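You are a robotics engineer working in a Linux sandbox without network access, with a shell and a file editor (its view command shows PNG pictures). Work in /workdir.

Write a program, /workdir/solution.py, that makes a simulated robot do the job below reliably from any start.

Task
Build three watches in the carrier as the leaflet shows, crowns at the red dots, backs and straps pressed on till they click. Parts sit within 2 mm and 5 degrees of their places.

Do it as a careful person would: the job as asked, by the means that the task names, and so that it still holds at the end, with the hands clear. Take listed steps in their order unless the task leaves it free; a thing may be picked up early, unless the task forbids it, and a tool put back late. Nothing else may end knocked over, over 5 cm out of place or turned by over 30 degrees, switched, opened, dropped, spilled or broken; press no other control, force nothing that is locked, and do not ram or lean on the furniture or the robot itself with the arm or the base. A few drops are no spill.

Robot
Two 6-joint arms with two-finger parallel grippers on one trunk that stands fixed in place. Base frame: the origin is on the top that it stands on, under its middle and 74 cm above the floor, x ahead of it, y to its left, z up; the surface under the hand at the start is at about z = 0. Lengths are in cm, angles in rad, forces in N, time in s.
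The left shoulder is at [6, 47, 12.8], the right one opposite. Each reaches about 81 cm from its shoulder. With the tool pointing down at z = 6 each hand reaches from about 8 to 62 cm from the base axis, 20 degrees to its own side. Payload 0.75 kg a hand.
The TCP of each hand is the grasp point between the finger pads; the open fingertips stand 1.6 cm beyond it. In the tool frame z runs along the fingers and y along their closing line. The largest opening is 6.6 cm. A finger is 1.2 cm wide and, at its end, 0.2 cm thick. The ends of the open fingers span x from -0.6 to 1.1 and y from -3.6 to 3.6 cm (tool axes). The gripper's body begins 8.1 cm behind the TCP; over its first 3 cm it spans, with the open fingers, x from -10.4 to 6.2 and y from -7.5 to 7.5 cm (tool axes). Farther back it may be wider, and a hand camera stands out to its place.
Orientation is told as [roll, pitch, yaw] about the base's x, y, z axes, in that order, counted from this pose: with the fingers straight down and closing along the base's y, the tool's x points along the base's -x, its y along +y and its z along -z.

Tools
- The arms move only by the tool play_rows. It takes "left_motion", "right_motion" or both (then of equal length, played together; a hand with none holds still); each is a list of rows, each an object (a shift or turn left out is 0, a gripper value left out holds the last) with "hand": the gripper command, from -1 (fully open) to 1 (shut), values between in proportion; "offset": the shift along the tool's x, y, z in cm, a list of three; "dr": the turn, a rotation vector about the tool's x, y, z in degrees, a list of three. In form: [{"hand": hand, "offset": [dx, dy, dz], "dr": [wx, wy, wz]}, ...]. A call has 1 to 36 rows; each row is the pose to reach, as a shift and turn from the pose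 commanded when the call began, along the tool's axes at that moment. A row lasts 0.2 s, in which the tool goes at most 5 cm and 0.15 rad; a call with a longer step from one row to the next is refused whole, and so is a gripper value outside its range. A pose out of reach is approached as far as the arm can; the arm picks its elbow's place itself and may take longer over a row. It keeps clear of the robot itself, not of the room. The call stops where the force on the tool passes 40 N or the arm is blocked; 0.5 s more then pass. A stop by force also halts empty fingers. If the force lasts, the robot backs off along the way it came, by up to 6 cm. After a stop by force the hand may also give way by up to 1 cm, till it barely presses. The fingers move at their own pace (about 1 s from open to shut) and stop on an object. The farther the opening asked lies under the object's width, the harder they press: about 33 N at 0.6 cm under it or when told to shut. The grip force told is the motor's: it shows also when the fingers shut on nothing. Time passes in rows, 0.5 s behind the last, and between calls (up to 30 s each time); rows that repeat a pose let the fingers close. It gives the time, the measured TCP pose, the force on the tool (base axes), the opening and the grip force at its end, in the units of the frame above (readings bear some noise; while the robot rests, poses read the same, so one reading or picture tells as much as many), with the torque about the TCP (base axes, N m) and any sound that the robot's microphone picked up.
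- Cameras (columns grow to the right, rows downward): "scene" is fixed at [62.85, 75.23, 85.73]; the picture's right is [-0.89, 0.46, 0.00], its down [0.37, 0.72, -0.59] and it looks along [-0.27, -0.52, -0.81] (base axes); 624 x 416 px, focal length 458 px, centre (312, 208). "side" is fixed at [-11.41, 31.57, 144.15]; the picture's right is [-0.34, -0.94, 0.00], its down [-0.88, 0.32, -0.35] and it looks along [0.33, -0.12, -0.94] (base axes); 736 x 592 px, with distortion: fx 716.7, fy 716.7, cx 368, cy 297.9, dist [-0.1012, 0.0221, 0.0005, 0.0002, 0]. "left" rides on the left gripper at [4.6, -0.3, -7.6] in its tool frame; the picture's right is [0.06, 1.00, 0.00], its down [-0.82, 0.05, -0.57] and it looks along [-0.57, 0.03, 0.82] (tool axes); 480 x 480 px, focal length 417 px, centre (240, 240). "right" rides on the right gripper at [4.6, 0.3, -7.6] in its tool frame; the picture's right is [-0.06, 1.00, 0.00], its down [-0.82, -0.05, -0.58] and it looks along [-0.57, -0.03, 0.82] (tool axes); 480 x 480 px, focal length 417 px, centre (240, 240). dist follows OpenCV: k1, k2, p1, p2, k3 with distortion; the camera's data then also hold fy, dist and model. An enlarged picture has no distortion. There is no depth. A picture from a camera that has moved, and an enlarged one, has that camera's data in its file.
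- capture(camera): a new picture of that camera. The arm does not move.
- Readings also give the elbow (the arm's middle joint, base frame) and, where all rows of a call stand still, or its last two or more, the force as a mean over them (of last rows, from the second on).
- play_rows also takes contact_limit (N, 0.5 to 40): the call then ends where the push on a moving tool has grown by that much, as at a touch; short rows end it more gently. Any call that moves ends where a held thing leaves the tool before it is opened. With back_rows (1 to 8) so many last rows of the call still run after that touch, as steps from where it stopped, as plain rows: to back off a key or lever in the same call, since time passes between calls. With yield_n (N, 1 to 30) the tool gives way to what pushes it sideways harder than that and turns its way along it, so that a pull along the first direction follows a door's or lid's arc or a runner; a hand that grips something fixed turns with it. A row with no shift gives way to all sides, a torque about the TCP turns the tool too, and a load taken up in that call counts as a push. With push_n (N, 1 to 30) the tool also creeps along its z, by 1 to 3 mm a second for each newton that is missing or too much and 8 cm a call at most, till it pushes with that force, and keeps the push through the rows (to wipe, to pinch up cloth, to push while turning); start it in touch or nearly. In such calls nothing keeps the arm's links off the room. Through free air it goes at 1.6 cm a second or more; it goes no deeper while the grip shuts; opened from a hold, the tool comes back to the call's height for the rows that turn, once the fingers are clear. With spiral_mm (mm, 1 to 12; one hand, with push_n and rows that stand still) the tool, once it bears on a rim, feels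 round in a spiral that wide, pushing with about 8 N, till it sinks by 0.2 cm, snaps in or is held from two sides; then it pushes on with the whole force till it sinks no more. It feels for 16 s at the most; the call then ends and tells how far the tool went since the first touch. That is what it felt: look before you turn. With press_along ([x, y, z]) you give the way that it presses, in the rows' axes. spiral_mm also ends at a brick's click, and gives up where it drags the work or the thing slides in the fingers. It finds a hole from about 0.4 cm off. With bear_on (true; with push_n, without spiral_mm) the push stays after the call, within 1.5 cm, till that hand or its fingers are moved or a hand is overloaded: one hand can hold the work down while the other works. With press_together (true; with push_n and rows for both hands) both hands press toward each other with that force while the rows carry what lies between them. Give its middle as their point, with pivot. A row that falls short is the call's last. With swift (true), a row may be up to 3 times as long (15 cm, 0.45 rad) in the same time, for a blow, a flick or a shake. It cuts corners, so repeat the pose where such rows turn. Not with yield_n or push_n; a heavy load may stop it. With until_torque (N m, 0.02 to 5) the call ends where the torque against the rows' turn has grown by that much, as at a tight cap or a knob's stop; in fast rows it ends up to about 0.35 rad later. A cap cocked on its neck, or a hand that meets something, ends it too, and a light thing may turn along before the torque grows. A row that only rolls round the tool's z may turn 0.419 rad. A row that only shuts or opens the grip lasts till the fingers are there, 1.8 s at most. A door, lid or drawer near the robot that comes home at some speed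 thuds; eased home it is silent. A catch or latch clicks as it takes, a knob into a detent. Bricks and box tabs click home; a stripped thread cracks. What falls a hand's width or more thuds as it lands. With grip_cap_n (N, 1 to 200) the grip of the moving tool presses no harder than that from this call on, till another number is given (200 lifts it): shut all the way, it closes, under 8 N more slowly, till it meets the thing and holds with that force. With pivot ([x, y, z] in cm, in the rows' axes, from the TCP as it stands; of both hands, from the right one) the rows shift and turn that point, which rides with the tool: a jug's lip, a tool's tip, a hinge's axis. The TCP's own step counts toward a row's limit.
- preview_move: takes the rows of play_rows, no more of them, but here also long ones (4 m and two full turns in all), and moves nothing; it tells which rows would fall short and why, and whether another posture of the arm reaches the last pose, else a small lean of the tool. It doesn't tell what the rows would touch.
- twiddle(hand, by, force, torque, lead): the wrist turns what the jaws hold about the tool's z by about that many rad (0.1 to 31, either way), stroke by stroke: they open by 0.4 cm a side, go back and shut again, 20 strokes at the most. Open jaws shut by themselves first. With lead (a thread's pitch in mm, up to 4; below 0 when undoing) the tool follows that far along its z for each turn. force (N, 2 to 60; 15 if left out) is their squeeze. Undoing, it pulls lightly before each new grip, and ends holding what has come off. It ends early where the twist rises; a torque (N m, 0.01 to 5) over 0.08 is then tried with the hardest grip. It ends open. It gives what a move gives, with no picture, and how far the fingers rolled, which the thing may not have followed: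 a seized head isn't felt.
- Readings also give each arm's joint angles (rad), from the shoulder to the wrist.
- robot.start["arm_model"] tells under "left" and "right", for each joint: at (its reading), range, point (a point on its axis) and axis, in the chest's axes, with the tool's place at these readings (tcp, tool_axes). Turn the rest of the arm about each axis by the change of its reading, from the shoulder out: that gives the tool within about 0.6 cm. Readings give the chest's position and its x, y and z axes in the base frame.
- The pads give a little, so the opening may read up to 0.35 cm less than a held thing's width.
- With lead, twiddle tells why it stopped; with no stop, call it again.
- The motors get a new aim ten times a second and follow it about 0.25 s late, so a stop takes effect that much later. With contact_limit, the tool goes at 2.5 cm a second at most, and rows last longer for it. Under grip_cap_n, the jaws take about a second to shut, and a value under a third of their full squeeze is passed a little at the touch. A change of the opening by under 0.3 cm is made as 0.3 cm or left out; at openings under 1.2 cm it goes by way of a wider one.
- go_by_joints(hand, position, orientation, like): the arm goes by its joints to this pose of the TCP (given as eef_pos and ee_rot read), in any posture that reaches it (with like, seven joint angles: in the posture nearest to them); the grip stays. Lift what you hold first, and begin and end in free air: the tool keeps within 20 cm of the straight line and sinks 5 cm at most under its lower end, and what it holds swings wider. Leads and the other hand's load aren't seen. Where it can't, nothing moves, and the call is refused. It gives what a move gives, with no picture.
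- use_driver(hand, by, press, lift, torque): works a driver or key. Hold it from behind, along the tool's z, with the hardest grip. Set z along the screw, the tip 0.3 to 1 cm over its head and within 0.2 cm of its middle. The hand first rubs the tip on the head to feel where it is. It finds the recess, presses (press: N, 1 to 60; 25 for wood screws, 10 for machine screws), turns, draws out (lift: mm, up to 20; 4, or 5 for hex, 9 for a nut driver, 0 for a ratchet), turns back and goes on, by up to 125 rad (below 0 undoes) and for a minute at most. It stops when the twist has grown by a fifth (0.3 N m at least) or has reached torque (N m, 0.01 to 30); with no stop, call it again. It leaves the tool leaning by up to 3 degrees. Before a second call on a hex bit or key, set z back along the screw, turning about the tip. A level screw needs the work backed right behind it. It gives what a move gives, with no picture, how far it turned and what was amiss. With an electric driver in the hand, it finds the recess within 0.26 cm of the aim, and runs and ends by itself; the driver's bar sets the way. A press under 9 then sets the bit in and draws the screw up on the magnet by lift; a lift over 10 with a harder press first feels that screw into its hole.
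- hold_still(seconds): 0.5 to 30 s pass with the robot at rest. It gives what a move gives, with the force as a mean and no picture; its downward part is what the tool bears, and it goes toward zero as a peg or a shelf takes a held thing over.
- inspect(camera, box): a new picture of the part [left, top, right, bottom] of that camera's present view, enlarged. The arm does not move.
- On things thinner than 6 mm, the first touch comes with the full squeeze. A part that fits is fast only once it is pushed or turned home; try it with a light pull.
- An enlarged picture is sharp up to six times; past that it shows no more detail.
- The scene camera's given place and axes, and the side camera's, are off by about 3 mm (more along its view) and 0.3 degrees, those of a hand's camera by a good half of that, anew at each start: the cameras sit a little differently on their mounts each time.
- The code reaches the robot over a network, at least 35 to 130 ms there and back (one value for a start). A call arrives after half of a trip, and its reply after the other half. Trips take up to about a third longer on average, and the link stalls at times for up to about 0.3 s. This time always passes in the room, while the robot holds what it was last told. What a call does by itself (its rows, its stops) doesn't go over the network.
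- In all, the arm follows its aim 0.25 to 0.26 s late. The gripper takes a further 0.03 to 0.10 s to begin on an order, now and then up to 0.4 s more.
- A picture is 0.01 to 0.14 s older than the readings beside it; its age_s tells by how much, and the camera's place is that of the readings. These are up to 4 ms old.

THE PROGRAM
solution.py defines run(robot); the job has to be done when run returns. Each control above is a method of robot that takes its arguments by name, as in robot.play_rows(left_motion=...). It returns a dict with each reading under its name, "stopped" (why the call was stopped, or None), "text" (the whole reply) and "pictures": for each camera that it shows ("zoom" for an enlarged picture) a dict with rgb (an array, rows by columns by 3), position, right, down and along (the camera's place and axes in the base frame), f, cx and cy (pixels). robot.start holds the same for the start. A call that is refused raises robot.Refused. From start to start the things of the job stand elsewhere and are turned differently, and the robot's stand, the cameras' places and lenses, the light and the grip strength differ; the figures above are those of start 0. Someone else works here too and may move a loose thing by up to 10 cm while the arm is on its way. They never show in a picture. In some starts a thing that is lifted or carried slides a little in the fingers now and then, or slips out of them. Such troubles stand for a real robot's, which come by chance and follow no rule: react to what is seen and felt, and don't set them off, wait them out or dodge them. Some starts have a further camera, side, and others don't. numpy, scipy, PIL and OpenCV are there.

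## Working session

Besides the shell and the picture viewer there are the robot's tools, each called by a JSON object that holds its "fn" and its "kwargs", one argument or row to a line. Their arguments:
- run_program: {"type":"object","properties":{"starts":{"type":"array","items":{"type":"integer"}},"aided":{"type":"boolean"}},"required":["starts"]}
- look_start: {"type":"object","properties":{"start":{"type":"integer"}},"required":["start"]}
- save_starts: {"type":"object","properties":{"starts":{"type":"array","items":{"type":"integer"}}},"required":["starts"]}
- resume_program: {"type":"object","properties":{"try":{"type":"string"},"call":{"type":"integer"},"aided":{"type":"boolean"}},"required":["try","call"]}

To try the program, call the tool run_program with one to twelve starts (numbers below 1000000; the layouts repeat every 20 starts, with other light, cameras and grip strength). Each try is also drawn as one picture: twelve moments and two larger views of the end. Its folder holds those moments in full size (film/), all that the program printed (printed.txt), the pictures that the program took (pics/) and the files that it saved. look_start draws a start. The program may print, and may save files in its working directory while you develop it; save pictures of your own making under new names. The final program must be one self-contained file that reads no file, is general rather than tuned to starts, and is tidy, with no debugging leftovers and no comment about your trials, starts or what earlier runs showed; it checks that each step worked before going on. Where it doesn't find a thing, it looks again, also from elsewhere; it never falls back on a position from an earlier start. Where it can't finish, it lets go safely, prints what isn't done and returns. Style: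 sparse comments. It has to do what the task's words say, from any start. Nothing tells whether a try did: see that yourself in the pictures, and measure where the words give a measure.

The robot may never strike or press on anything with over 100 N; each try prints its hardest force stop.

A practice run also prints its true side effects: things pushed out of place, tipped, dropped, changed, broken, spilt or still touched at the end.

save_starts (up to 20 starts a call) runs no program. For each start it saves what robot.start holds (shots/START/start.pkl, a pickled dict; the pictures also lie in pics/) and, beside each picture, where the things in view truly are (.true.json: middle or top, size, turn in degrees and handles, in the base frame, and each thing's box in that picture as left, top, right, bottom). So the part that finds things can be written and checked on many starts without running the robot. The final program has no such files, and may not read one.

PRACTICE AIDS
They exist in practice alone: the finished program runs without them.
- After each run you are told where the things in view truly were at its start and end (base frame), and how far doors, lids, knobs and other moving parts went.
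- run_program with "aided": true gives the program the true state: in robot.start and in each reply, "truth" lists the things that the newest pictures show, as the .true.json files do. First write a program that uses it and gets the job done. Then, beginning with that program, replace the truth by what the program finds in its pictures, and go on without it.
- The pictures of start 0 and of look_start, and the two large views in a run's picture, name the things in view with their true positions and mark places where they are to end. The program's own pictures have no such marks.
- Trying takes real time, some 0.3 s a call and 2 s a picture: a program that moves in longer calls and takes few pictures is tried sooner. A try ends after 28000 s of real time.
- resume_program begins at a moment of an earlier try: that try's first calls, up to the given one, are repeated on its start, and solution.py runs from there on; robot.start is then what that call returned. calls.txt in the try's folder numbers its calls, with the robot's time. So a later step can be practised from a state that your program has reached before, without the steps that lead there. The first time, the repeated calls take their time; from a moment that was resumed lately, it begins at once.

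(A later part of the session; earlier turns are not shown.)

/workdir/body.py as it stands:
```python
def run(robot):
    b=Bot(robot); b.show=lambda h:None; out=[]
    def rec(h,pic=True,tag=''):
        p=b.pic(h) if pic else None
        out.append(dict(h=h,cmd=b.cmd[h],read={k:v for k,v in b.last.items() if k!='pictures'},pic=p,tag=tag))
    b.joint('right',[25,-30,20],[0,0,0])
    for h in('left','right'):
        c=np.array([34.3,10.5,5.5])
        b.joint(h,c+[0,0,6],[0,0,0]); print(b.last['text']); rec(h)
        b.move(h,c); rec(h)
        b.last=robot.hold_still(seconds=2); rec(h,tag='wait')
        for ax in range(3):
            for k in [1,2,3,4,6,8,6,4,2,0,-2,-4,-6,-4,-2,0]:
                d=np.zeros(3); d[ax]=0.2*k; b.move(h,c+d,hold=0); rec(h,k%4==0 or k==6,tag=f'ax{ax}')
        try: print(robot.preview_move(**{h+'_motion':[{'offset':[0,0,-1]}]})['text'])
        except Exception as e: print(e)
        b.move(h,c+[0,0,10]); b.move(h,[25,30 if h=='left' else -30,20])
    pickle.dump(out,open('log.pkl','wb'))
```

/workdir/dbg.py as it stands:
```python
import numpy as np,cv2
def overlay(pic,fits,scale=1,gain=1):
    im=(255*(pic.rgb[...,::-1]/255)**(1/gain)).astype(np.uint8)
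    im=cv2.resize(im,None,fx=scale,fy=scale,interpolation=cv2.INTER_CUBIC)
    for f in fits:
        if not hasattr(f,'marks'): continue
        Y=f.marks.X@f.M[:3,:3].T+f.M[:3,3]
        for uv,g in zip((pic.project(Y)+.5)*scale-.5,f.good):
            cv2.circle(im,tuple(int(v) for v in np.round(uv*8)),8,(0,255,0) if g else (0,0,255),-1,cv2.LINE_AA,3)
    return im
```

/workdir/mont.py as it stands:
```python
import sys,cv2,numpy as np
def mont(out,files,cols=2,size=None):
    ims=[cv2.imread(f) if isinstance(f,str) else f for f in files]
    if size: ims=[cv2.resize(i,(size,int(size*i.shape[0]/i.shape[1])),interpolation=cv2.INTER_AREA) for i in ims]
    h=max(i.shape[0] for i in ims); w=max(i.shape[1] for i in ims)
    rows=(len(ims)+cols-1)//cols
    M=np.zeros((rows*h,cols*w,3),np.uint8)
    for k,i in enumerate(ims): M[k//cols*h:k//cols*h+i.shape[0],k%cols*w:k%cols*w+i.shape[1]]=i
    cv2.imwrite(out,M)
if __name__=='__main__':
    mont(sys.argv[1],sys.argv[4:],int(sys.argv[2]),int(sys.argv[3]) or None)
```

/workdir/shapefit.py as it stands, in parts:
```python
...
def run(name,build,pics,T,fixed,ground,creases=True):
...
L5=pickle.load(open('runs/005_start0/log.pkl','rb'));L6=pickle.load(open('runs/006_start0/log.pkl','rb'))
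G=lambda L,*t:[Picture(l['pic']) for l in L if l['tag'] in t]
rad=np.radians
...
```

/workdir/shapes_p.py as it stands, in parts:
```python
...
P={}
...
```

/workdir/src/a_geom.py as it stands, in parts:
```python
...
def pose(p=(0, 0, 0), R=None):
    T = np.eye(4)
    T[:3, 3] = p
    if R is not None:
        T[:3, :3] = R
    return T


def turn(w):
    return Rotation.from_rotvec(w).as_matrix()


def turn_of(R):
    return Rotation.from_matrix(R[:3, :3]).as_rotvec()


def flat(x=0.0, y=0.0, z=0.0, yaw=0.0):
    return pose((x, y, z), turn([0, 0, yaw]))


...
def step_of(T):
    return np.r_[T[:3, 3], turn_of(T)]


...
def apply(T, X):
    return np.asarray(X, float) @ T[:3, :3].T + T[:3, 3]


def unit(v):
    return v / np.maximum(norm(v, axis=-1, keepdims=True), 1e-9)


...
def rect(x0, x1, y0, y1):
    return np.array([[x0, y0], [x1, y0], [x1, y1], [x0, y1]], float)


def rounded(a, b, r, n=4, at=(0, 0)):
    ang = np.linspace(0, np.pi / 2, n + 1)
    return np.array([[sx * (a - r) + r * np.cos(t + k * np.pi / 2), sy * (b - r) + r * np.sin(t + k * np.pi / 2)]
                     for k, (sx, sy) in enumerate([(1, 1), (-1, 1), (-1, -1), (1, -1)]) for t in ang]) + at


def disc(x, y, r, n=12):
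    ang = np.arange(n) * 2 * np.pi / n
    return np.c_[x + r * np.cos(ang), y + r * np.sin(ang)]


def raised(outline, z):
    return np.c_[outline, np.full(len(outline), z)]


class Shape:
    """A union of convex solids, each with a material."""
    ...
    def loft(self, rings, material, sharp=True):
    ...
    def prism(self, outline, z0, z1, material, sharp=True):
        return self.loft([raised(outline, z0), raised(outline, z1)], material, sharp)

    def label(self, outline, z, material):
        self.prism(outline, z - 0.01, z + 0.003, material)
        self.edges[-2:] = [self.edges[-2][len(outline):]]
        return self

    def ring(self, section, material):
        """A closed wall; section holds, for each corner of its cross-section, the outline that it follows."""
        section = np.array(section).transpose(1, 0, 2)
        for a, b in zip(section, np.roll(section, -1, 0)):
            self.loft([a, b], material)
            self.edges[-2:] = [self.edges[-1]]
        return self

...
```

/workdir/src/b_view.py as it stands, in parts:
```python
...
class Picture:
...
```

View /workdir/v/a.png

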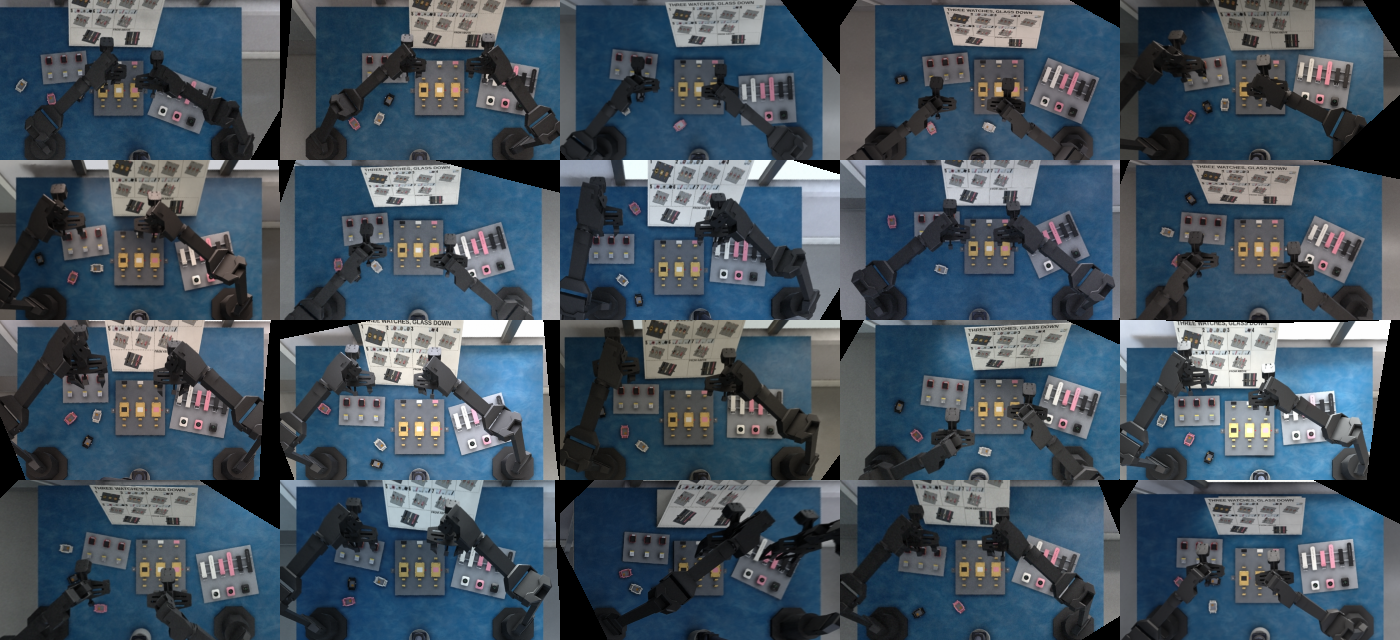

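```bash
cd /workdir; sed -i 's/c=np.array(\[34.3,10.5,5.5\])/c=np.array([34.0,0,5.5])/' body.py; cat lib0.py body.py > solution.py
```

```text
(no output)
```

{"fn": "run_program", "kwargs": {
  "starts": [2],
  "aided": true
}}

```text
start 2: the program ran to its end; ended at 99 s after 169 calls; force stops 0; side effects: none; picture: runs/008_start2/film.png
truly, at the start (base frame, cm): black watch case middle [31.7, 29.5, 0.5], turned -97.0 degrees; framed main board middle [51.2, 40.1, 1.5], turned -96.0 degrees; silver watch cell middle [43.6, 41.0, 1.5], turned -96.0 degrees; white watch case middle [25.0, 37.8, 0.5], turned 127.0 degrees; framed main board middle [50.3, 32.7, 1.5], turned -96.0 degrees; silver watch cell middle [42.8, 33.5, 1.5], turned -96.0 degrees; pink watch case middle [16.7, 9.5, 0.5], turned -144.0 degrees; framed main board middle [49.5, 25.2, 1.5], turned -96.0 degrees; silver watch cell middle [41.9, 26.1, 1.5], turned -96.0 degrees; black back cover middle [22.1, -42.5, 1.6], turned -86.0 degrees; black buckle strap middle [34.3, -41.2, 1.4], turned -86.0 degrees; black holed strap middle [35.9, -45.7, 1.3], turned -86.0 degrees; white back cover middle [21.2, -27.6, 1.6], turned -86.0 degrees; white buckle strap middle [33.1, -22.8, 1.4], turned -86.0 degrees; white holed strap middle [34.8, -27.3, 1.3], turned -86.0 degrees; pink back cover middle [21.6, -35.0, 1.6], turned -86.0 degrees
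truly, at the end (base frame, cm): black watch case middle [31.7, 29.5, 0.5], turned -97.0 degrees; framed main board middle [51.2, 40.1, 1.5], turned -96.0 degrees; silver watch cell middle [43.6, 41.0, 1.5], turned -96.0 degrees; white watch case middle [25.0, 37.8, 0.5], turned 127.0 degrees; framed main board middle [50.3, 32.7, 1.5], turned -96.0 degrees; silver watch cell middle [42.8, 33.5, 1.5], turned -96.0 degrees; pink watch case middle [16.7, 9.5, 0.5], turned -144.0 degrees; framed main board middle [49.5, 25.2, 1.5], turned -96.0 degrees; silver watch cell middle [41.9, 26.1, 1.5], turned -96.0 degrees; black back cover middle [22.1, -42.5, 1.6], turned -86.0 degrees; black buckle strap middle [34.3, -41.2, 1.4], turned -86.0 degrees; black holed strap middle [35.9, -45.7, 1.3], turned -86.0 degrees; white back cover middle [21.2, -27.6, 1.6], turned -86.0 degrees; white buckle strap middle [33.1, -22.8, 1.4], turned -86.0 degrees; white holed strap middle [34.8, -27.3, 1.3], turned -86.0 degrees; pink back cover middle [21.6, -35.0, 1.6], turned -86.0 degrees
clock: 3.2
left_eef_pos: [33.9, 0.49, 10.73]
left_ee_rot: [0.019, 0.009, -0.004]
left_contact_force: [-8.0, 14.1, -2.7]
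left_ft_torque: [0.25, 0.09, -0.02]
left_opening: 6.6
left_grip_force: 0.0
left_joint angles: [1.031, 0.742, 0.0, 0.836, -0.002, 1.585, 1.026]
left_elbow: [18.7, 25.9, 30.9]
right_eef_pos: [25.02, -29.9, 19.45]
right_ee_rot: [-0.016, 0.016, 0.002]
right_contact_force: [5.0, 4.6, 2.5]
right_ft_torque: [-0.08, -0.05, -0.02]
right_opening: 6.6
right_grip_force: 0.0
right_joint angles: [0.731, -0.318, 0.0, 2.014, 0.0, 1.47, 0.728]
right_elbow: [3.21, -49.51, 43.21]
chest position: [0.02, -0.02, 12.81]
chest axes: [[1.0, 0.0, 0.0], [0.0, 1.0, 0.0], [0.0, 0.0, 1.0]]
every row is in reach
clock: 52.3
left_eef_pos: [25.18, 29.96, 19.44]
left_ee_rot: [0.012, 0.009, -0.002]
left_contact_force: [4.7, -5.2, 0.7]
left_ft_torque: [-0.17, -0.25, 0.03]
left_opening: 6.6
left_grip_force: 0.1
left_joint angles: [0.728, -0.319, 0.0, 2.016, -0.002, 1.461, 0.726]
left_elbow: [3.23, 49.5, 43.2]
right_eef_pos: [34.01, -0.36, 10.73]
right_ee_rot: [-0.014, 0.008, 0.0]
right_contact_force: [-10.0, -17.9, -4.4]
right_ft_torque: [0.26, -0.14, 0.01]
right_opening: 6.6
right_grip_force: 0.1
right_joint angles: [1.03, 0.747, 0.0, 0.824, 0.002, 1.587, 1.028]
right_elbow: [18.8, -25.8, 30.82]
chest position: [0.02, -0.02, 12.81]
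chest axes: [[1.0, 0.0, 0.0], [0.0, 1.0, 0.0], [0.0, 0.0, 1.0]]
every row is in reach
```

```bash
cd /workdir; cat > t1.py <<'E'
from shapefit import *
P['case'].update(H=1.05,co=0.1,coz=0.1,ci=0.15,cz=0.15,t=0.31,z0=0.17,fl=0.247,cx=2.18,ch=0.6)
pics=G(L5,'case')
run('case',case,pics,flat(30.7,43.7,0,rad(101)),['L','lh','H'],'mat')
l=[l for l in L5 if l['tag']=='cell'][1]['pic']['rgb']
mont('v/a.png',[cv2.resize(i[...,::-1],None,fx=3,fy=3,interpolation=cv2.INTER_CUBIC) for i in (l[250:480,200:430],pics[4].rgb[130:360,20:250].astype(np.uint8))],2)
E
python3 t1.py | head -4
```

```text
med res [0.18, 0.17, 0.22, 0.31, 0.27, 0.19, 0.22]
a=1.951 b=2.297 r=0.798 t=0.316 ci=0.104 cz=0.139 co=0.082 coz=0.064 fl=0.281 dx=1.293 dy=1.643 ox0=-0.299 ox1=0.896 oy0=-1.246 oy1=-0.349 l0=1.136 l1=1.491 lz=0.135 lf=0.319 lf0=0.153 Lf=3.099 cx=2.170 cr=0.298 ch=0.631 k=2.907 kh=0.732 z0=0.207
med res [0.2, 0.21, 0.22, 0.34, 0.23, 0.23, 0.22]
a=1.951 b=2.299 r=0.801 t=0.317 ci=0.105 cz=0.147 co=0.043 coz=0.063 fl=0.294 dx=1.292 dy=1.644 ox0=-0.299 ox1=0.896 oy0=-1.248 oy1=-0.350 l0=1.133 l1=1.489 lz=0.140 lf=0.323 lf0=0.159 Lf=3.100 cx=2.169 cr=0.300 ch=0.636 k=2.906 kh=0.745 z0=0.213
```

View /workdir/v/a.png

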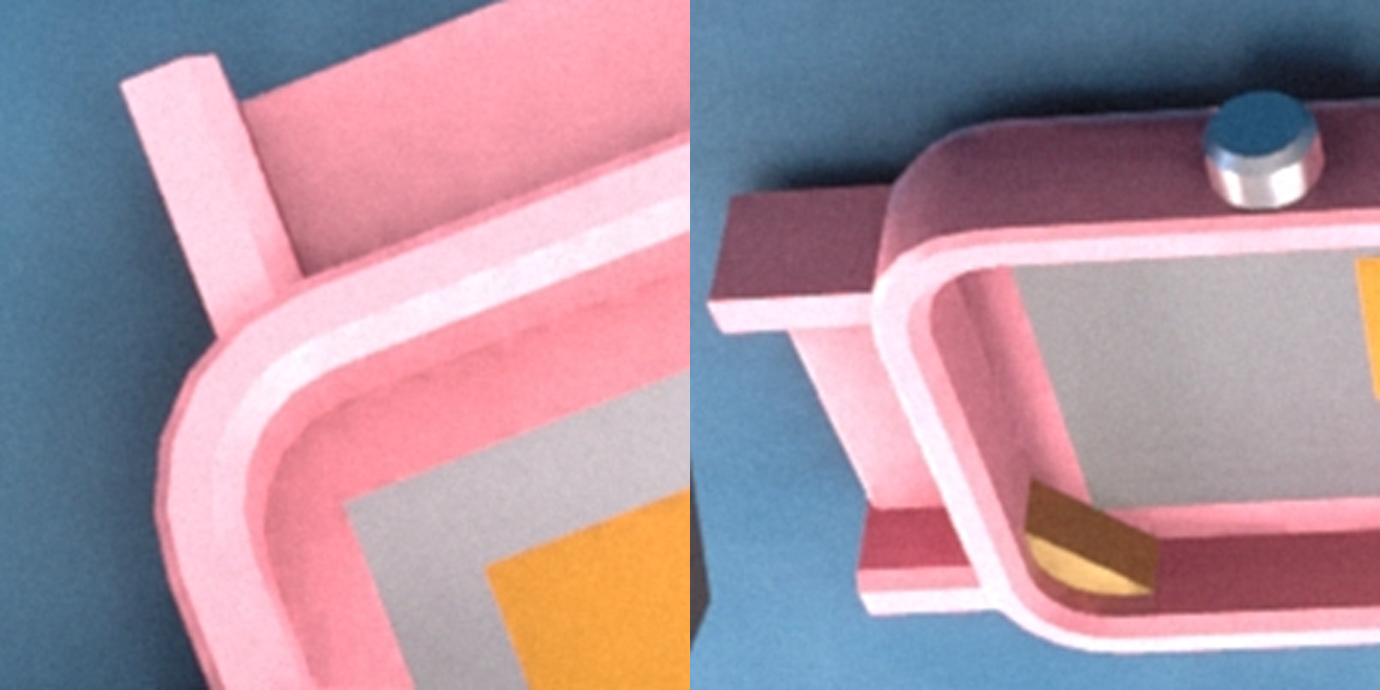

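```bash
cd /workdir; cat > src/c_parts.py <<'E'


# ---------------------------------------------------------------- the things (own axes: x to the crown, z up)

TINTS = ('black', 'white', 'pink')
LANES = (-8.0, 0.0, 8.0)
CORNERS = ((1, 1), (1, -1), (-1, 1), (-1, -1))
PLATE = -0.356


def carrier_shape(tints):
    s = Shape().prism(rect(-12.53, 12.53, -12.6, 15.04), PLATE - 1.02, PLATE, 'plate')
    for x, tint in zip(LANES, tints):
        s.prism(rect(x - 2.295, x + 2.295, -3.55, 3.55), PLATE, 0, 'gold')
        s.label(rect(x - 1.405, x + 1.405, -1.205, 1.205), 0, tint)
        s.label(rect(x - 1.41, x + 1.41, 12.98, 14.6), PLATE, tint)
        s.label(disc(x + 2.895, 0, 0.322), PLATE, 'dot')
        for y in (5.53, 11.73, -4.93, -8.03):
            s.prism(rect(x - 0.795, x + 0.795, y - 0.3, y + 0.3), PLATE, 0.627, 'gold')
        for k in CORNERS:
            s.prism(rect(2.05, 2.305, 1.1, 1.9) * k + [x, 0], 0, 0.36, 'gold')
            s.prism(rect(1.2, 1.9, 3.25, 3.505) * k + [x, 0], 0, 0.36, 'gold')
    return s


def case_shape(tint):
    def wall(inset, z):
        return raised(rounded(1.95 - inset, 2.3 - inset, 0.8 - inset), z)
    s = Shape().ring([wall(0, 0.21), wall(0, 0.99), wall(0.04, 1.05), wall(0.21, 1.05), wall(0.315, 0.9),
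                      wall(0.315, 0.21)], tint)
    s.prism(rounded(1.85, 2.2, 0.7), 0.22, 0.295, tint, False)
    s.label(rect(-1.293, 1.293, -1.645, 1.645), 0.295, 'screen').label(rect(-0.3, 0.897, -1.248, -0.35), 0.3, 'flex')
    for k in CORNERS:
        s.prism(rect(1.135, 1.488, 2.15, 3.15) * k, 0.14, 0.95, tint)
    for k in CORNERS[:2]:
        s.prism(rect(-1.15, 1.15, 2.2, 3.1) * k, 0.16, 0.325, tint)
    s.loft([np.c_[np.full(12, x), disc(0, 0.635, 0.3)] for x in (1.93, 2.17)], 'other', False)
    return s.prism(np.array([[-1.7, 1.206], [-0.856, 2.05], [-1.55, 1.9]]), 0.29, 0.745, 'gold')


def board_shape(_=None):
    def wall(inset, z):
        return raised(rounded(1.285 - inset, 1.482 - inset, max(0.225 - inset, 0.02), 2, (0, -0.349)), z)
    a, b, c, k = 1.588, 1.93, 0.298, 0.797
    outline = [[a, c - b], [a, b - c], [a - c, b], [k - a, b], [-a, b - k], [-a, c - b], [c - a, -b], [a - c, -b]]
    s = Shape().prism(np.array(outline), 0, 0.1, 'pcb')
    s.ring([wall(0, 0.1), wall(0, 0.375), wall(0.088, 0.375), wall(0.19, 0.27), wall(0.19, 0.1)], 'black')
    s.prism(rect(-1.2, 1.2, -1.75, 1.05), 0.1, 0.12, 'black', False)
    return s.prism(rect(-0.586, 0.997, 1.236, 1.785), 0.1, 0.3, 'steel')


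def cell_shape(_=None):
    s = Shape().prism(rect(-1.027, 1.027, -1.25, 1.25), 0, 0.4, 'steel')
    return s.label(rect(-0.973, 0.973, 0.797, 1.2), 0.4, 'tape')


def back_shape(tint):
    s = Shape().prism(rounded(1.9, 2.25, 0.745), 0.256, 0.385, tint)
    s.loft([raised(disc(0, 0, 1.245, 24), 0.385), raised(disc(0, 0, 1.146, 24), 0.6)], 'lens')
    for k in (-0.4, 0.4):
        s.label(rect(-0.114, 0.114, -0.114, 0.114) + [k, 0], 0.6, 'green')
        s.label(rect(-0.114, 0.114, -0.114, 0.114) + [0, k], 0.6, 'diode')
    return s


def holed_shape(tint):
    s = Shape().prism(rect(-1.09, 1.09, 0, 0.7), 0, 0.595, tint)
    s.prism(np.vstack([rounded(1.1, 11.9, 0.895)[:10], [[-1.1, 0.65], [1.1, 0.65]]]), 0.34, 0.6, tint)
    for k in range(8):
        s.label(rect(-0.189, 0.189, -0.088, 0.088) + [0, 5.606 + 0.701 * k], 0.6, 'tray' if tint == 'black' else 'black')
    return s


def buckle_shape(tint):
    s = Shape().prism(rect(-1.09, 1.09, -0.7, 0), 0, 0.595, tint)
    s.prism(rect(-1.1, 1.1, -7.72, -0.65), 0.34, 0.6, tint).prism(rect(-1.27, 1.27, -7.05, -6.37), 0.2, 0.8, tint)
    return s.prism(rect(-1.35, 1.35, -9.1, -7.5), 0.35, 0.6, 'other', False)


def finger_shape(opening, length=5.636):
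    """Both fingers, from the point midway between their ends, in the tool's axes."""
    s = Shape()
    tip = rect(-0.505, 0.505, 0.002, 0.153)
    root = tip + (rect(-2.39, 1.685, 0.506, 2.484) - tip) * length / 5.636
    for k in CORNERS[:2]:
        s.loft([raised((tip + [0, opening / 2]) * k, 0), raised((root + [0, opening / 2]) * k, -length)], 'finger')
    return s
E
cat > src/d_kin.py <<'E'


# ---------------------------------------------------------------- arms

JOINTS = [0, 1, 3, 4, 5, 6]
TIP = pose((0.25, 0, 1.6))


def read_pose(reply, side):
    return pose(reply[side + '_eef_pos'], Rotation.from_euler('xyz', reply[side + '_ee_rot']).as_matrix() @ DOWN)


def apart(A, B):
    """The shift and turn (base axes) that lead from pose A to pose B."""
    return np.r_[B[:3, 3] - A[:3, 3], turn_of(B[:3, :3] @ A[:3, :3].T)]


class Chain:
    def __init__(self, start, side):
        model = start['arm_model'][side]
        chest = pose(start['chest position'], np.array(start['chest axes']).T)
        self.at = np.array(model['at'])[JOINTS]
        self.limits = np.array(model['range'])[JOINTS]
        self.points = apply(chest, np.array(model['point'])[JOINTS])
        self.axes = unit(np.array(model['axis'])[JOINTS]) @ chest[:3, :3].T
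        u, _, vt = np.linalg.svd(np.array(model['tool_axes']).T)
        self.tool = chest @ pose(model['tcp'], u @ vt)
        self.shoulder = self.points[1]

    def forward(self, q):
        T, points, axes = np.eye(4), [], []
        for point, axis, R in zip(self.points, self.axes, turn(self.axes * (q - self.at)[:, None])):
            points.append(apply(T, point))
            axes.append(T[:3, :3] @ axis)
            T = T @ pose(point - R @ point, R)
        T = T @ self.tool
        return T, np.c_[np.cross(axes, T[:3, 3] - np.array(points)), axes].T

    def solve(self, goal, q):
        """The joint angles near q that give goal, or None."""
        q = np.array(q, float)
        scale = np.array([1, 1, 1, 20, 20, 20.0])
        for _ in range(40):
            T, J = self.forward(q)
            miss, J = apart(T, goal) * scale, J * scale[:, None]
            if norm(miss) < 1e-4:
                return q
            dq = np.linalg.solve(J.T @ J + 0.05 * np.eye(6), J.T @ miss)
            q += dq * min(1, 0.4 / np.abs(dq).max())
        return None
E
cat > dev.py <<'E'
import pickle,glob,sys,time
for f in sorted(glob.glob('/workdir/src/*.py')): exec(compile(open(f).read(),f,'exec'))
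from dbg import overlay
from mont import mont
rad=np.radians; deg=np.degrees
np.set_printoptions(suppress=True,linewidth=200)
def start(i): return pickle.load(open(f'/workdir/shots/{i}/start.pkl','rb'))
E
cat > t3.py <<'E'
from dev import *
L=pickle.load(open('runs/008_start2/log.pkl','rb')); s=start(2); car=carrier_shape(TINTS); W=flat(34.3,0.2,1.4,-np.pi/2); out=[]
for h in('left','right'):
    ch=Chain(s,h); E=None; mt=None;T0=None
    for l in L:
        if l['h']!=h: continue
        r=l['read']; Tr=read_pose(r,h); q0=np.array(r[h+'_joint angles'])[JOINTS]; q=ch.solve(Tr,q0); Tc=pose(*l['cmd']); qc=ch.solve(Tc,q0)
        o=f"{l['tag']:4s} {Tc[:3,3].round(1)} {Tr[:3,3]} e{((qc-q)*1000).round().astype(int)} F{r[h+'_contact_force']}"
        if l['pic'] is not None:
            p=Picture(l['pic']); told=inv(Tr)@p.told
            if mt is None: mt=fit(p,finger_shape(r[h+'_opening']),inv(told)@TIP,[.3,.3,.3,.003,.003,.003],fingers=True,slide=25,reach=11).M
            oth=[(finger_shape(6.6,8),mt)]
            M0=inv(p.told)@W if E is None else inv(E@p.told)@W
            f=fit(p,car,M0,[2,2,2,.1,.1,.1],oth,slide=50 if E is None else 8,reach=16); f=fit(p,car,f.M,[2,2,2,.1,.1,.1],oth,reach=4)
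            C=W@inv(f.M); E=C@inv(p.told); Tt=C@mt@inv(TIP); d=apart(Tr,Tt)
            qt=ch.solve(Tt,q)
            o+=f" vis {d[:3].round(2)} {deg(d[3:]).round(1)} dq{((qt-q)*1000).round().astype(int)} {f.share:.2f}"
        print(o)
E
python3 t3.py > v/t3.txt; head -52 v/t3.txt; grep vis v/t3.txt | tail -12
```

```text
     [34.   0.  11.5] [33.9   0.49 10.73] e[  2   3 -32   2   8   6] F[-8.0, 14.1, -2.7] vis [-0.86  0.54  0.25] [-1.8  3.8  1.9] dq[-19 -41  68  74 -20  13] 0.93
     [34.   0.   5.5] [34.08  0.16  4.99] e[ 2 -9 -1  1  0  4] F[2.2, -3.2, 4.2] vis [-0.82  0.53  0.23] [-1.8  3.7  2.5] dq[-19 -36  60  73 -17  11] 0.91
wait [34.   0.   5.5] [34.03  0.18  4.91] e[ 1 -9 -4  2  1  5] F[1.9, -2.2, 2.9] vis [-0.8   0.54  0.22] [-1.8  3.8  2.6] dq[-20 -35  59  74 -17  12] 0.92
ax0  [34.2  0.   5.5] [34.03  0.21  4.67] e[ -1  -9 -12   1   5   3] F[-6.8, 12.6, -1.7]
ax0  [34.4  0.   5.5] [34.14  0.16  4.69] e[ -3  -7 -15   2   7  -1] F[-9.0, 14.6, -1.6]
ax0  [34.6  0.   5.5] [34.32  0.21  4.71] e[ -3  -4 -19   2   9  -1] F[-8.9, 13.9, -2.4]
ax0  [34.8  0.   5.5] [34.57  0.28  4.68] e[ -1  -4 -20   1   9   0] F[-9.4, 14.5, -1.2] vis [-0.82  0.53  0.24] [-1.8  3.7  2.6] dq[-19 -36  60  74 -17  12] 0.89
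ax0  [35.2  0.   5.5] [34.86  0.26  4.67] e[ -3  -2 -25   1  11  -1] F[-9.1, 14.1, -1.5] vis [-0.8   0.54  0.24] [-1.8  3.7  2.5] dq[-19 -36  61  74 -18  11] 0.90
ax0  [35.6  0.   5.5] [35.31  0.26  4.66] e[ -3  -2 -25   3  12  -2] F[-9.3, 14.9, -1.2] vis [-0.82  0.54  0.23] [-1.9  3.8  2.5] dq[-20 -37  63  75 -18  11] 0.90
ax0  [35.2  0.   5.5] [35.22  0.33  4.5 ] e[  3 -14  -8   2   2   5] F[4.1, -6.5, 3.2] vis [-0.81  0.54  0.24] [-1.9  3.7  2.5] dq[-20 -38  65  74 -21  11] 0.89
ax0  [34.8  0.   5.5] [34.73  0.42  3.91] e[  2 -23 -10   3   3   4] F[6.9, -10.4, 1.2] vis [-0.83  0.55  0.23] [-1.9  3.9  2.6] dq[-20 -37  64  77 -19   9] 0.95
ax0  [34.4  0.   5.5] [34.37  0.47  3.52] e[  3 -34  -5   3  -1   5] F[8.1, -12.1, 0.4]
ax0  [34.   0.   5.5] [33.97  0.43  3.23] e[  3 -42   0   2  -2   5] F[8.4, -14.8, -0.5] vis [-0.83  0.53  0.25] [-1.8  3.8  2.6] dq[-19 -36  60  75 -17  10] 0.95
ax0  [33.6  0.   5.5] [33.53  0.47  2.9 ] e[  3 -49   1   2  -3   5] F[9.9, -16.4, -1.0]
ax0  [33.2  0.   5.5] [33.08  0.49  2.87] e[  2 -47  -2   3  -1   4] F[10.1, -16.0, -0.7] vis [-0.83  0.52  0.26] [-1.8  3.8  2.8] dq[-20 -34  57  76 -15  10] 0.98
ax0  [32.8  0.   5.5] [32.74  0.53  2.92] e[  3 -47  -2   3  -2   5] F[9.6, -16.1, -0.2]
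ax0  [33.2  0.   5.5] [32.76  0.45  3.03] e[ -4 -37 -16   3   6  -2] F[-2.8, 3.1, -3.4] vis [-0.82  0.53  0.25] [-1.7  3.9  2.8] dq[-20 -33  55  76 -14  10] 1.00
ax0  [33.6  0.   5.5] [33.21  0.28  3.64] e[ -4 -29 -11   2   3  -3] F[-5.3, 7.1, -3.0]
ax0  [34.   0.   5.5] [33.67  0.22  4.09] e[ -4 -18 -15   2   8  -2] F[-6.9, 10.8, -2.1] vis [-0.83  0.54  0.24] [-1.7  3.8  2.7] dq[-19 -34  58  75 -15  11] 0.93
ax1  [34.   0.2  5.5] [33.72  0.24  4.1 ] e[ -5 -26   0   2   1  -3] F[3.0, -6.7, 1.9]
ax1  [34.   0.4  5.5] [33.75  0.54  3.71] e[ -3 -34   2   1  -1  -1] F[7.0, -11.7, 0.8]
ax1  [34.   0.6  5.5] [33.67  0.82  3.38] e[ -4 -40   1   3  -3  -2] F[8.7, -14.1, 0.0]
ax1  [34.   0.8  5.5] [33.65  1.02  3.16] e[ -4 -43   0   2   0  -2] F[7.8, -17.1, 0.2] vis [-0.81  0.52  0.25] [-1.7  3.8  2.8] dq[-20 -32  54  75 -13  10] 0.96
ax1  [34.   1.2  5.5] [33.66  1.58  2.91] e[ -2 -47  -3   2  -1   0] F[8.8, -15.4, -1.0] vis [-0.83  0.49  0.24] [-1.8  3.7  2.9] dq[-19 -31  52  75 -13  12] 0.98
ax1  [34.   1.6  5.5] [33.68  1.86  2.9 ] e[ -4 -49   1   3   1   0] F[9.0, -17.3, -2.1] vis [-0.85  0.49  0.24] [-1.8  3.8  3. ] dq[-19 -31  51  76 -12  12] 0.97
ax1  [34.   1.2  5.5] [33.75  1.74  3.22] e[  0 -34 -15   3   6   3] F[-2.6, 4.6, -4.1] vis [-0.85  0.49  0.23] [-1.8  3.8  2.8] dq[-20 -32  52  76 -13  10] 0.95
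ax1  [34.   0.8  5.5] [33.9   1.34  3.81] e[  3 -19 -23   2  13   5] F[-4.3, 8.2, -2.4] vis [-0.82  0.53  0.24] [-1.7  3.8  2.8] dq[-20 -32  53  75 -12  10] 0.95
ax1  [34.   0.4  5.5] [33.97  0.81  4.66] e[  3  -5 -20   1   9   5] F[-8.0, 13.0, -1.8]
ax1  [34.   0.   5.5] [33.97  0.34  4.7 ] e[  2  -7 -15   1   6   6] F[-7.6, 14.8, -2.2] vis [-0.84  0.52  0.23] [-1.8  3.8  2.7] dq[-19 -35  59  74 -17  13] 0.90
ax1  [34.  -0.4  5.5] [33.98 -0.    4.73] e[  3  -4 -19   1   7   7] F[-8.3, 15.8, -1.7]
ax1  [34.  -0.8  5.5] [33.93 -0.49  4.62] e[  1  -7 -17   1   8   3] F[-8.9, 15.3, -2.0] vis [-0.82  0.51  0.24] [-1.8  3.8  2.5] dq[-19 -36  61  75 -18  11] 0.88
ax1  [34.  -1.2  5.5] [33.92 -0.84  4.63] e[  1  -3 -24   3  12   2] F[-8.6, 15.8, -1.9]
ax1  [34.  -0.8  5.5] [33.79 -0.62  4.23] e[ -2 -21  -3   2  -1  -1] F[5.4, -9.3, 2.0] vis [-0.8   0.52  0.22] [-1.8  3.9  2.5] dq[-20 -36  62  76 -19  10] 0.90
ax1  [34.  -0.4  5.5] [33.66 -0.21  3.4 ] e[ -4 -39   1   1  -2  -2] F[7.0, -13.9, 1.0]
ax1  [34.   0.   5.5] [33.57  0.26  2.84] e[ -5 -48  -1   1   0  -3] F[10.3, -16.2, -0.7] vis [-0.82  0.53  0.26] [-1.7  3.8  2.8] dq[-20 -35  58  75 -15  11] 0.97
ax2  [34.   0.   5.7] [33.61  0.31  2.92] e[ -4 -47  -7   2   5  -2] F[3.3, -4.0, -5.0]
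ax2  [34.   0.   5.9] [33.63  0.39  2.97] e[ -3 -48 -11   2   8  -1] F[2.2, -4.8, -4.6]
ax2  [34.   0.   6.1] [33.57  0.44  3.1 ] e[ -3 -47 -15   2   8  -1] F[0.9, -3.0, -4.6]
ax2  [34.   0.   6.3] [33.61  0.45  3.29] e[ -3 -49 -12   3   6  -1] F[-1.2, 1.0, -4.9] vis [-0.82  0.54  0.26] [-1.8  3.9  2.7] dq[-20 -35  59  77 -15  10] 0.96
ax2  [34.   0.   6.7] [33.63  0.46  3.63] e[ -3 -48 -15   3   8   0] F[-0.7, -0.3, -5.6] vis [-0.83  0.53  0.25] [-1.8  3.9  2.7] dq[-20 -36  61  76 -18  11] 0.96
ax2  [34.   0.   7.1] [33.65  0.47  4.01] e[ -2 -47 -17   3   9   0] F[-0.8, 0.9, -5.1] vis [-0.84  0.5   0.27] [-1.8  3.9  2.6] dq[-20 -36  59  76 -16  11] 0.96
ax2  [34.   0.   6.7] [33.69  0.38  4.1 ] e[ -2 -43  -8   3   2   0] F[9.0, -17.2, 0.4] vis [-0.81  0.5   0.25] [-1.9  3.8  2.6] dq[-20 -36  60  76 -18  11] 0.96
ax2  [34.   0.   6.3] [33.72  0.31  3.92] e[ -2 -42  -4   2   0   0] F[8.6, -15.3, -0.5] vis [-0.82  0.55  0.25] [-1.8  3.8  2.7] dq[-20 -37  62  76 -18  11] 0.96
ax2  [34.   0.   5.9] [33.77  0.29  3.78] e[ -2 -39   0   3  -2   0] F[7.5, -13.9, 0.4]
ax2  [34.   0.   5.5] [33.76  0.31  3.45] e[ -2 -36  -4   2   0   0] F[6.8, -12.7, 0.4] vis [-0.83  0.54  0.24] [-1.9  3.8  2.7] dq[-20 -37  62  76 -19  11] 0.96
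ax2  [34.   0.   5.1] [33.73  0.35  3.19] e[ -2 -31  -7   1   1   1] F[7.3, -13.1, 1.0]
ax2  [34.   0.   4.7] [33.72  0.4   2.92] e[ -1 -28  -8   1  -1   1] F[5.0, -8.5, 0.5] vis [-0.82  0.52  0.24] [-1.8  3.7  2.8] dq[-19 -35  59  75 -18  11] 0.97
ax2  [34.   0.   4.3] [33.8   0.29  2.85] e[ -2 -24  -4   4  -1   0] F[5.0, -9.6, 2.1]
ax2  [34.   0.   4.7] [33.78  0.32  2.81] e[ -1 -28 -12   2   9   0] F[4.2, -6.7, -1.1] vis [-0.83  0.53  0.24] [-1.8  3.8  2.8] dq[-19 -35  59  76 -17  11] 0.97
ax2  [34.   0.   5.1] [33.65  0.47  2.82] e[ -2 -30 -23   3  14  -1] F[0.7, -1.2, -2.8]
ax2  [34.   0.   5.5] [33.64  0.53  2.99] e[ -2 -34 -22   2  11   0] F[-2.3, 4.6, -4.1] vis [-0.83  0.54  0.25] [-1.8  3.8  2.8] dq[-20 -35  59  76 -16  11] 0.97
     [34.   0.  11.5] [34.01 -0.36 10.73] e[  3  -1 -25   0   9   3] F[-10.0, -17.9, -4.4] vis [-1.27  0.26  0.54] [ 4.4  3.9 -1.5] dq[-14 -57  88  98 -62   8] 0.88
ax1  [34.  -0.8  5.5] [33.67 -1.16  2.93] e[ -2 -50   4   0  -8  -1] F[9.7, 17.6, -1.3] vis [-1.18  0.33  0.54] [ 4.4  3.7 -2.8] dq[-14 -47  72  98 -56   9] 0.96
ax1  [34.  -0.8  5.5] [33.79 -1.36  3.33] e[  2 -33 -13   0   2   0] F[-4.0, -5.3, -4.9] vis [-1.21  0.32  0.52] [ 4.3  3.7 -2.7] dq[-13 -47  71  99 -55   8] 0.95
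ax1  [34.   0.   5.5] [33.99 -0.42  4.77] e[  4  -6 -14   1   1   4] F[-8.1, -16.2, -2.3] vis [-1.23  0.32  0.53] [ 4.4  3.7 -2.5] dq[-12 -50  77  97 -60   9] 0.89
ax2  [34.   0.   6.3] [33.97 -0.31  5.31] e[  2 -12 -11   0   3   4] F[-8.4, -15.1, -1.9] vis [-1.24  0.3   0.51] [ 4.4  3.7 -2.5] dq[-13 -51  78  97 -60  11] 0.91
ax2  [34.   0.   6.7] [33.9  -0.39  5.46] e[  2 -16 -13   0   2   2] F[-6.7, -12.6, -2.3] vis [-1.23  0.3   0.51] [ 4.4  3.7 -2.3] dq[-13 -51  80  96 -61   9] 0.92
ax2  [34.   0.   7.1] [33.9  -0.37  5.67] e[  2 -18 -15   0   5   4] F[-7.3, -12.3, -3.5] vis [-1.24  0.29  0.52] [ 4.3  3.7 -2.4] dq[-13 -51  79  97 -59  11] 0.91
ax2  [34.   0.   6.7] [33.91 -0.33  5.69] e[  2 -17  -3   0  -7   4] F[-1.2, -1.2, 1.5] vis [-1.23  0.29  0.51] [ 4.4  3.7 -2.4] dq[-13 -52  81  96 -61  11] 0.91
ax2  [34.   0.   6.3] [33.95 -0.26  5.69] e[  1 -13   3   1 -11   3] F[-2.8, -5.2, 0.7] vis [-1.21  0.32  0.51] [ 4.4  3.7 -2.4] dq[-13 -50  79  97 -61  10] 0.91
ax2  [34.   0.   5.5] [34.04 -0.11  5.24] e[ 2 -8  6  0 -8  3] F[2.6, 3.4, 3.7] vis [-1.2   0.31  0.51] [ 4.4  3.7 -2.5] dq[-13 -50  77  97 -60  10] 0.90
ax2  [34.   0.   4.7] [34.   -0.22  4.34] e[ 2 -5 -4  1 -3  4] F[1.9, 3.7, 4.5] vis [-1.21  0.33  0.52] [ 4.3  3.7 -2.6] dq[-13 -47  73  97 -57  11] 0.88
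ax2  [34.   0.   4.7] [33.97 -0.24  4.04] e[ 2 -8 -7  0  1  4] F[-3.9, -7.8, 0.7] vis [-1.19  0.33  0.51] [ 4.4  3.7 -2.7] dq[-13 -48  75  97 -59  11] 0.89
ax2  [34.   0.   5.5] [33.86 -0.41  4.18] e[  1 -15 -17   2   6   3] F[-5.5, -10.3, -2.4] vis [-1.21  0.32  0.52] [ 4.4  3.8 -2.6] dq[-13 -49  75  99 -58  10] 0.90
```

```bash
cd /workdir; python3 -c "import matplotlib; print(matplotlib.__version__)"; cat > plot.py <<'E'
import numpy as np,cv2
COL=[(255,0,0),(0,0,255),(0,160,0),(200,0,200),(0,160,200),(0,0,0)]
def plot(series,title='',w=460,h=330,line=True):
    im=np.full((h,w,3),255,np.uint8); X=np.concatenate([s[0] for s in series]); Y=np.concatenate([s[1] for s in series])
    x0,x1,y0,y1=X.min(),X.max()+1e-9,Y.min(),Y.max()+1e-9
    f=lambda x,y:(int(45+(x-x0)/(x1-x0)*(w-55)),int(h-20-(y-y0)/(y1-y0)*(h-40)))
    for v in np.linspace(y0,y1,5): cv2.line(im,f(x0,v),f(x1,v),(220,220,220)); cv2.putText(im,f'{v:.3g}',(0,f(x0,v)[1]+4),0,.4,(0,0,0))
    for v in np.linspace(x0,x1,5): cv2.line(im,f(v,y0),f(v,y1),(220,220,220)); cv2.putText(im,f'{v:.3g}',(f(v,y0)[0]-15,h-4),0,.4,(0,0,0))
    for k,(x,y) in enumerate(series):
        P=[f(a,b) for a,b in zip(x,y)]
        for i,p in enumerate(P):
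            cv2.circle(im,p,2,COL[k%6],-1)
            if i and line: cv2.line(im,P[i-1],p,COL[k%6],1,cv2.LINE_AA)
    cv2.putText(im,title,(60,14),0,.5,(0,0,0)); return im
E
cat > t3.py <<'E'
from dev import *
from plot import plot
L=pickle.load(open('runs/008_start2/log.pkl','rb')); s=start(2); ims=[]
for h in('left',):
    ch=Chain(s,h); Q=[];C=[];Q0=[]
    for l in L[1:]:
        if l['h']!=h: continue
        r=l['read']; q0=np.array(r[h+'_joint angles'])[JOINTS]; Q0.append(q0); Q.append(ch.solve(read_pose(r,h),q0)); C.append(ch.solve(pose(*l['cmd']),q0))
    Q,C,Q0=[(np.array(a)-Q[0])*1000 for a in(Q,C,Q0)]; k=np.arange(len(Q))
    print((Q-Q0).mean(0),(Q-Q0).std(0))
    for j in range(6): ims.append(plot([(k,C[:,j]),(k,Q[:,j]),(k,Q0[:,j])],f'{h} j{j} blue cmd, red ik, green read',w=700,h=330))
mont('v/a.png',ims,2)
E
python3 t3.py
```

```text
[ 0.19981348 -1.50633615  2.65700332  0.56457635 -1.71231022 -0.25845052] [0.62653918 0.91897017 1.3623414  0.66062744 1.34437937 0.83501839]Traceback (most recent call last):
  File "<string>", line 1, in <module>
    import matplotlib; print(matplotlib.__version__)
    ^^^^^^^^^^^^^^^^^
ModuleNotFoundError: No module named 'matplotlib'
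```

View /workdir/v/a.png

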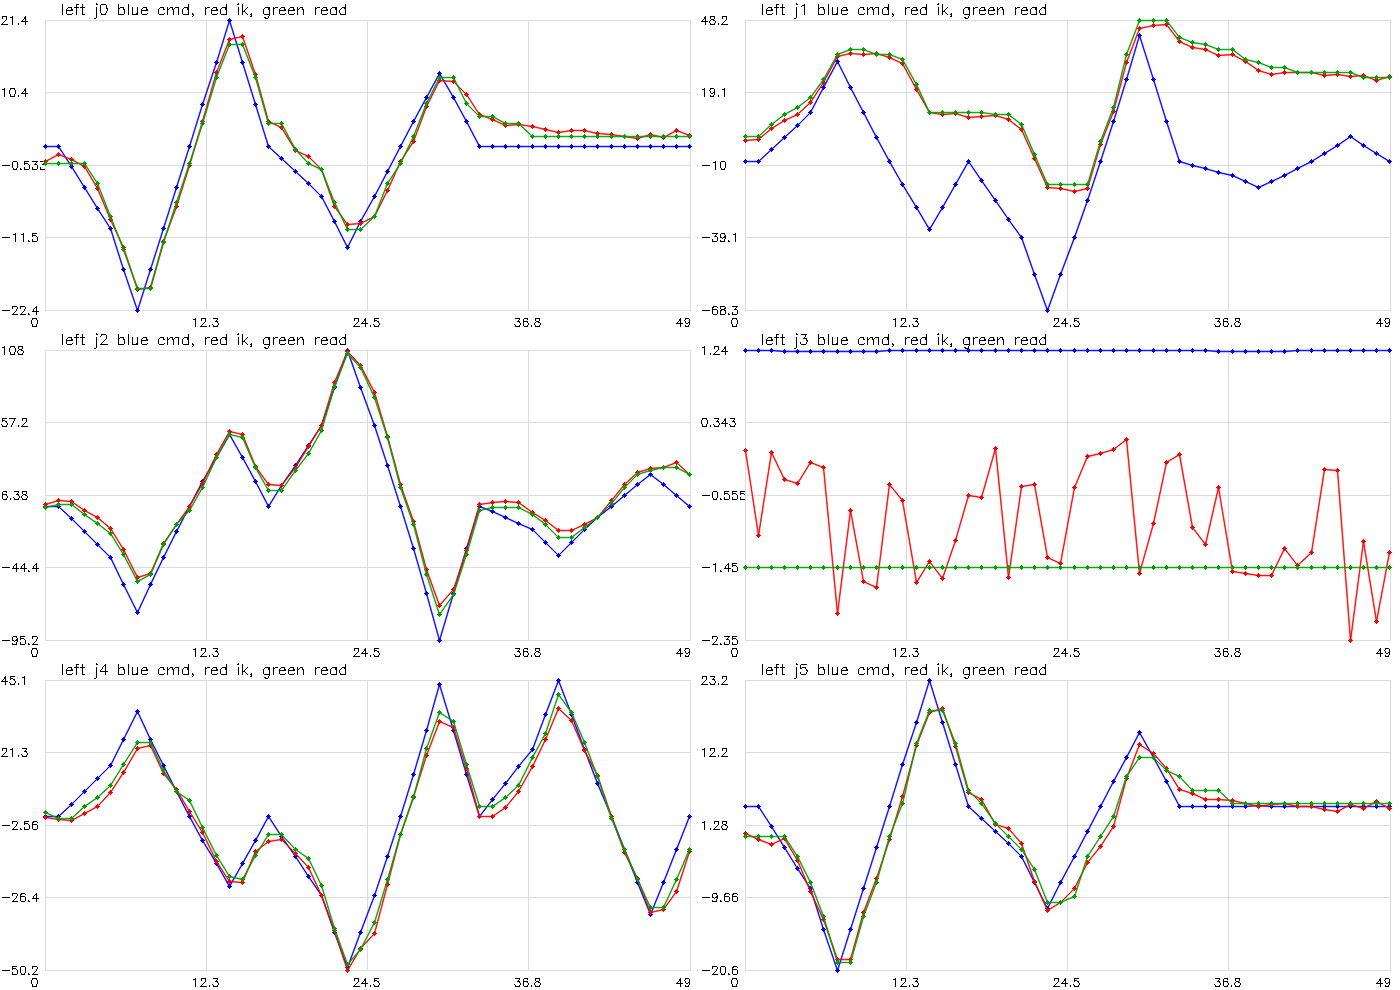

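```bash
cd /workdir; cat > body.py <<'E'
import pickle,time
def run(robot):
    rng=np.random.default_rng(1); S=('left','right'); ch={h:Chain(robot.start,h) for h in S}; cmd={}; qc={}; out=[]; t0=time.time()
    for h,s in zip(S,(1,-1)):
        r=robot.go_by_joints(hand=h,position=[28,28*s,20],orientation=[0,0,0]); cmd[h]=pose([28,28*s,20],DOWN)
        qc[h]=ch[h].solve(cmd[h],np.array(r[h+'_joint angles'])[JOINTS])
    def play(path):
        kw={}
        for h in S:
            rows=[]
            for q in path[h]:
                T=ch[h].forward(q)[0]; d=step_of(inv(cmd[h])@T); rows.append({'offset':d[:3].tolist(),'dr':np.degrees(d[3:]).tolist()})
            kw[h+'_motion']=rows; cmd[h]=T
        r=robot.play_rows(**kw); out.append(dict(q0=dict(qc),path=path,read=r))
        for h in S: qc[h]=path[h][-1]
        if r['stopped']: print(r['stopped'])
        return r
    W=np.array([4,20,13,5,7,5])*1e-3
    for rr,z,ang in [(20,9,0.6),(33,9,0.5),(45,9,0.6),(52,9,0.6),(57,9,0.65),(42,22,0.5)]:
        goal={h:ch[h].solve(pose([6+rr*np.cos(ang),s*(47-rr*np.sin(ang)),z],DOWN),qc[h]) for h,s in zip(S,(1,-1))}
        play({h:[qc[h]+(goal[h]-qc[h])*min(k,12)/12 for k in range(1,15)] for h in S})
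        for k in range(28):
            n=int(rng.choice([1,1,2,4,8])); path={}
            for h in S:
                a=rng.choice([0.6,1.2,2.0]); tgt=goal[h]+W*a*rng.uniform(-1,1,6); path[h]=[(tgt+qc[h])/2]+[tgt]*n if k%2 else [(tgt+qc[h])/2,tgt]+[goal[h]+0.5*(tgt-goal[h])]*n
            play(path)
    pickle.dump(dict(start=robot.start,out=out),open('log.pkl','wb')); print('real',time.time()-t0)
E
cat src/*.py body.py > solution.py
```

```text
(no output)
```

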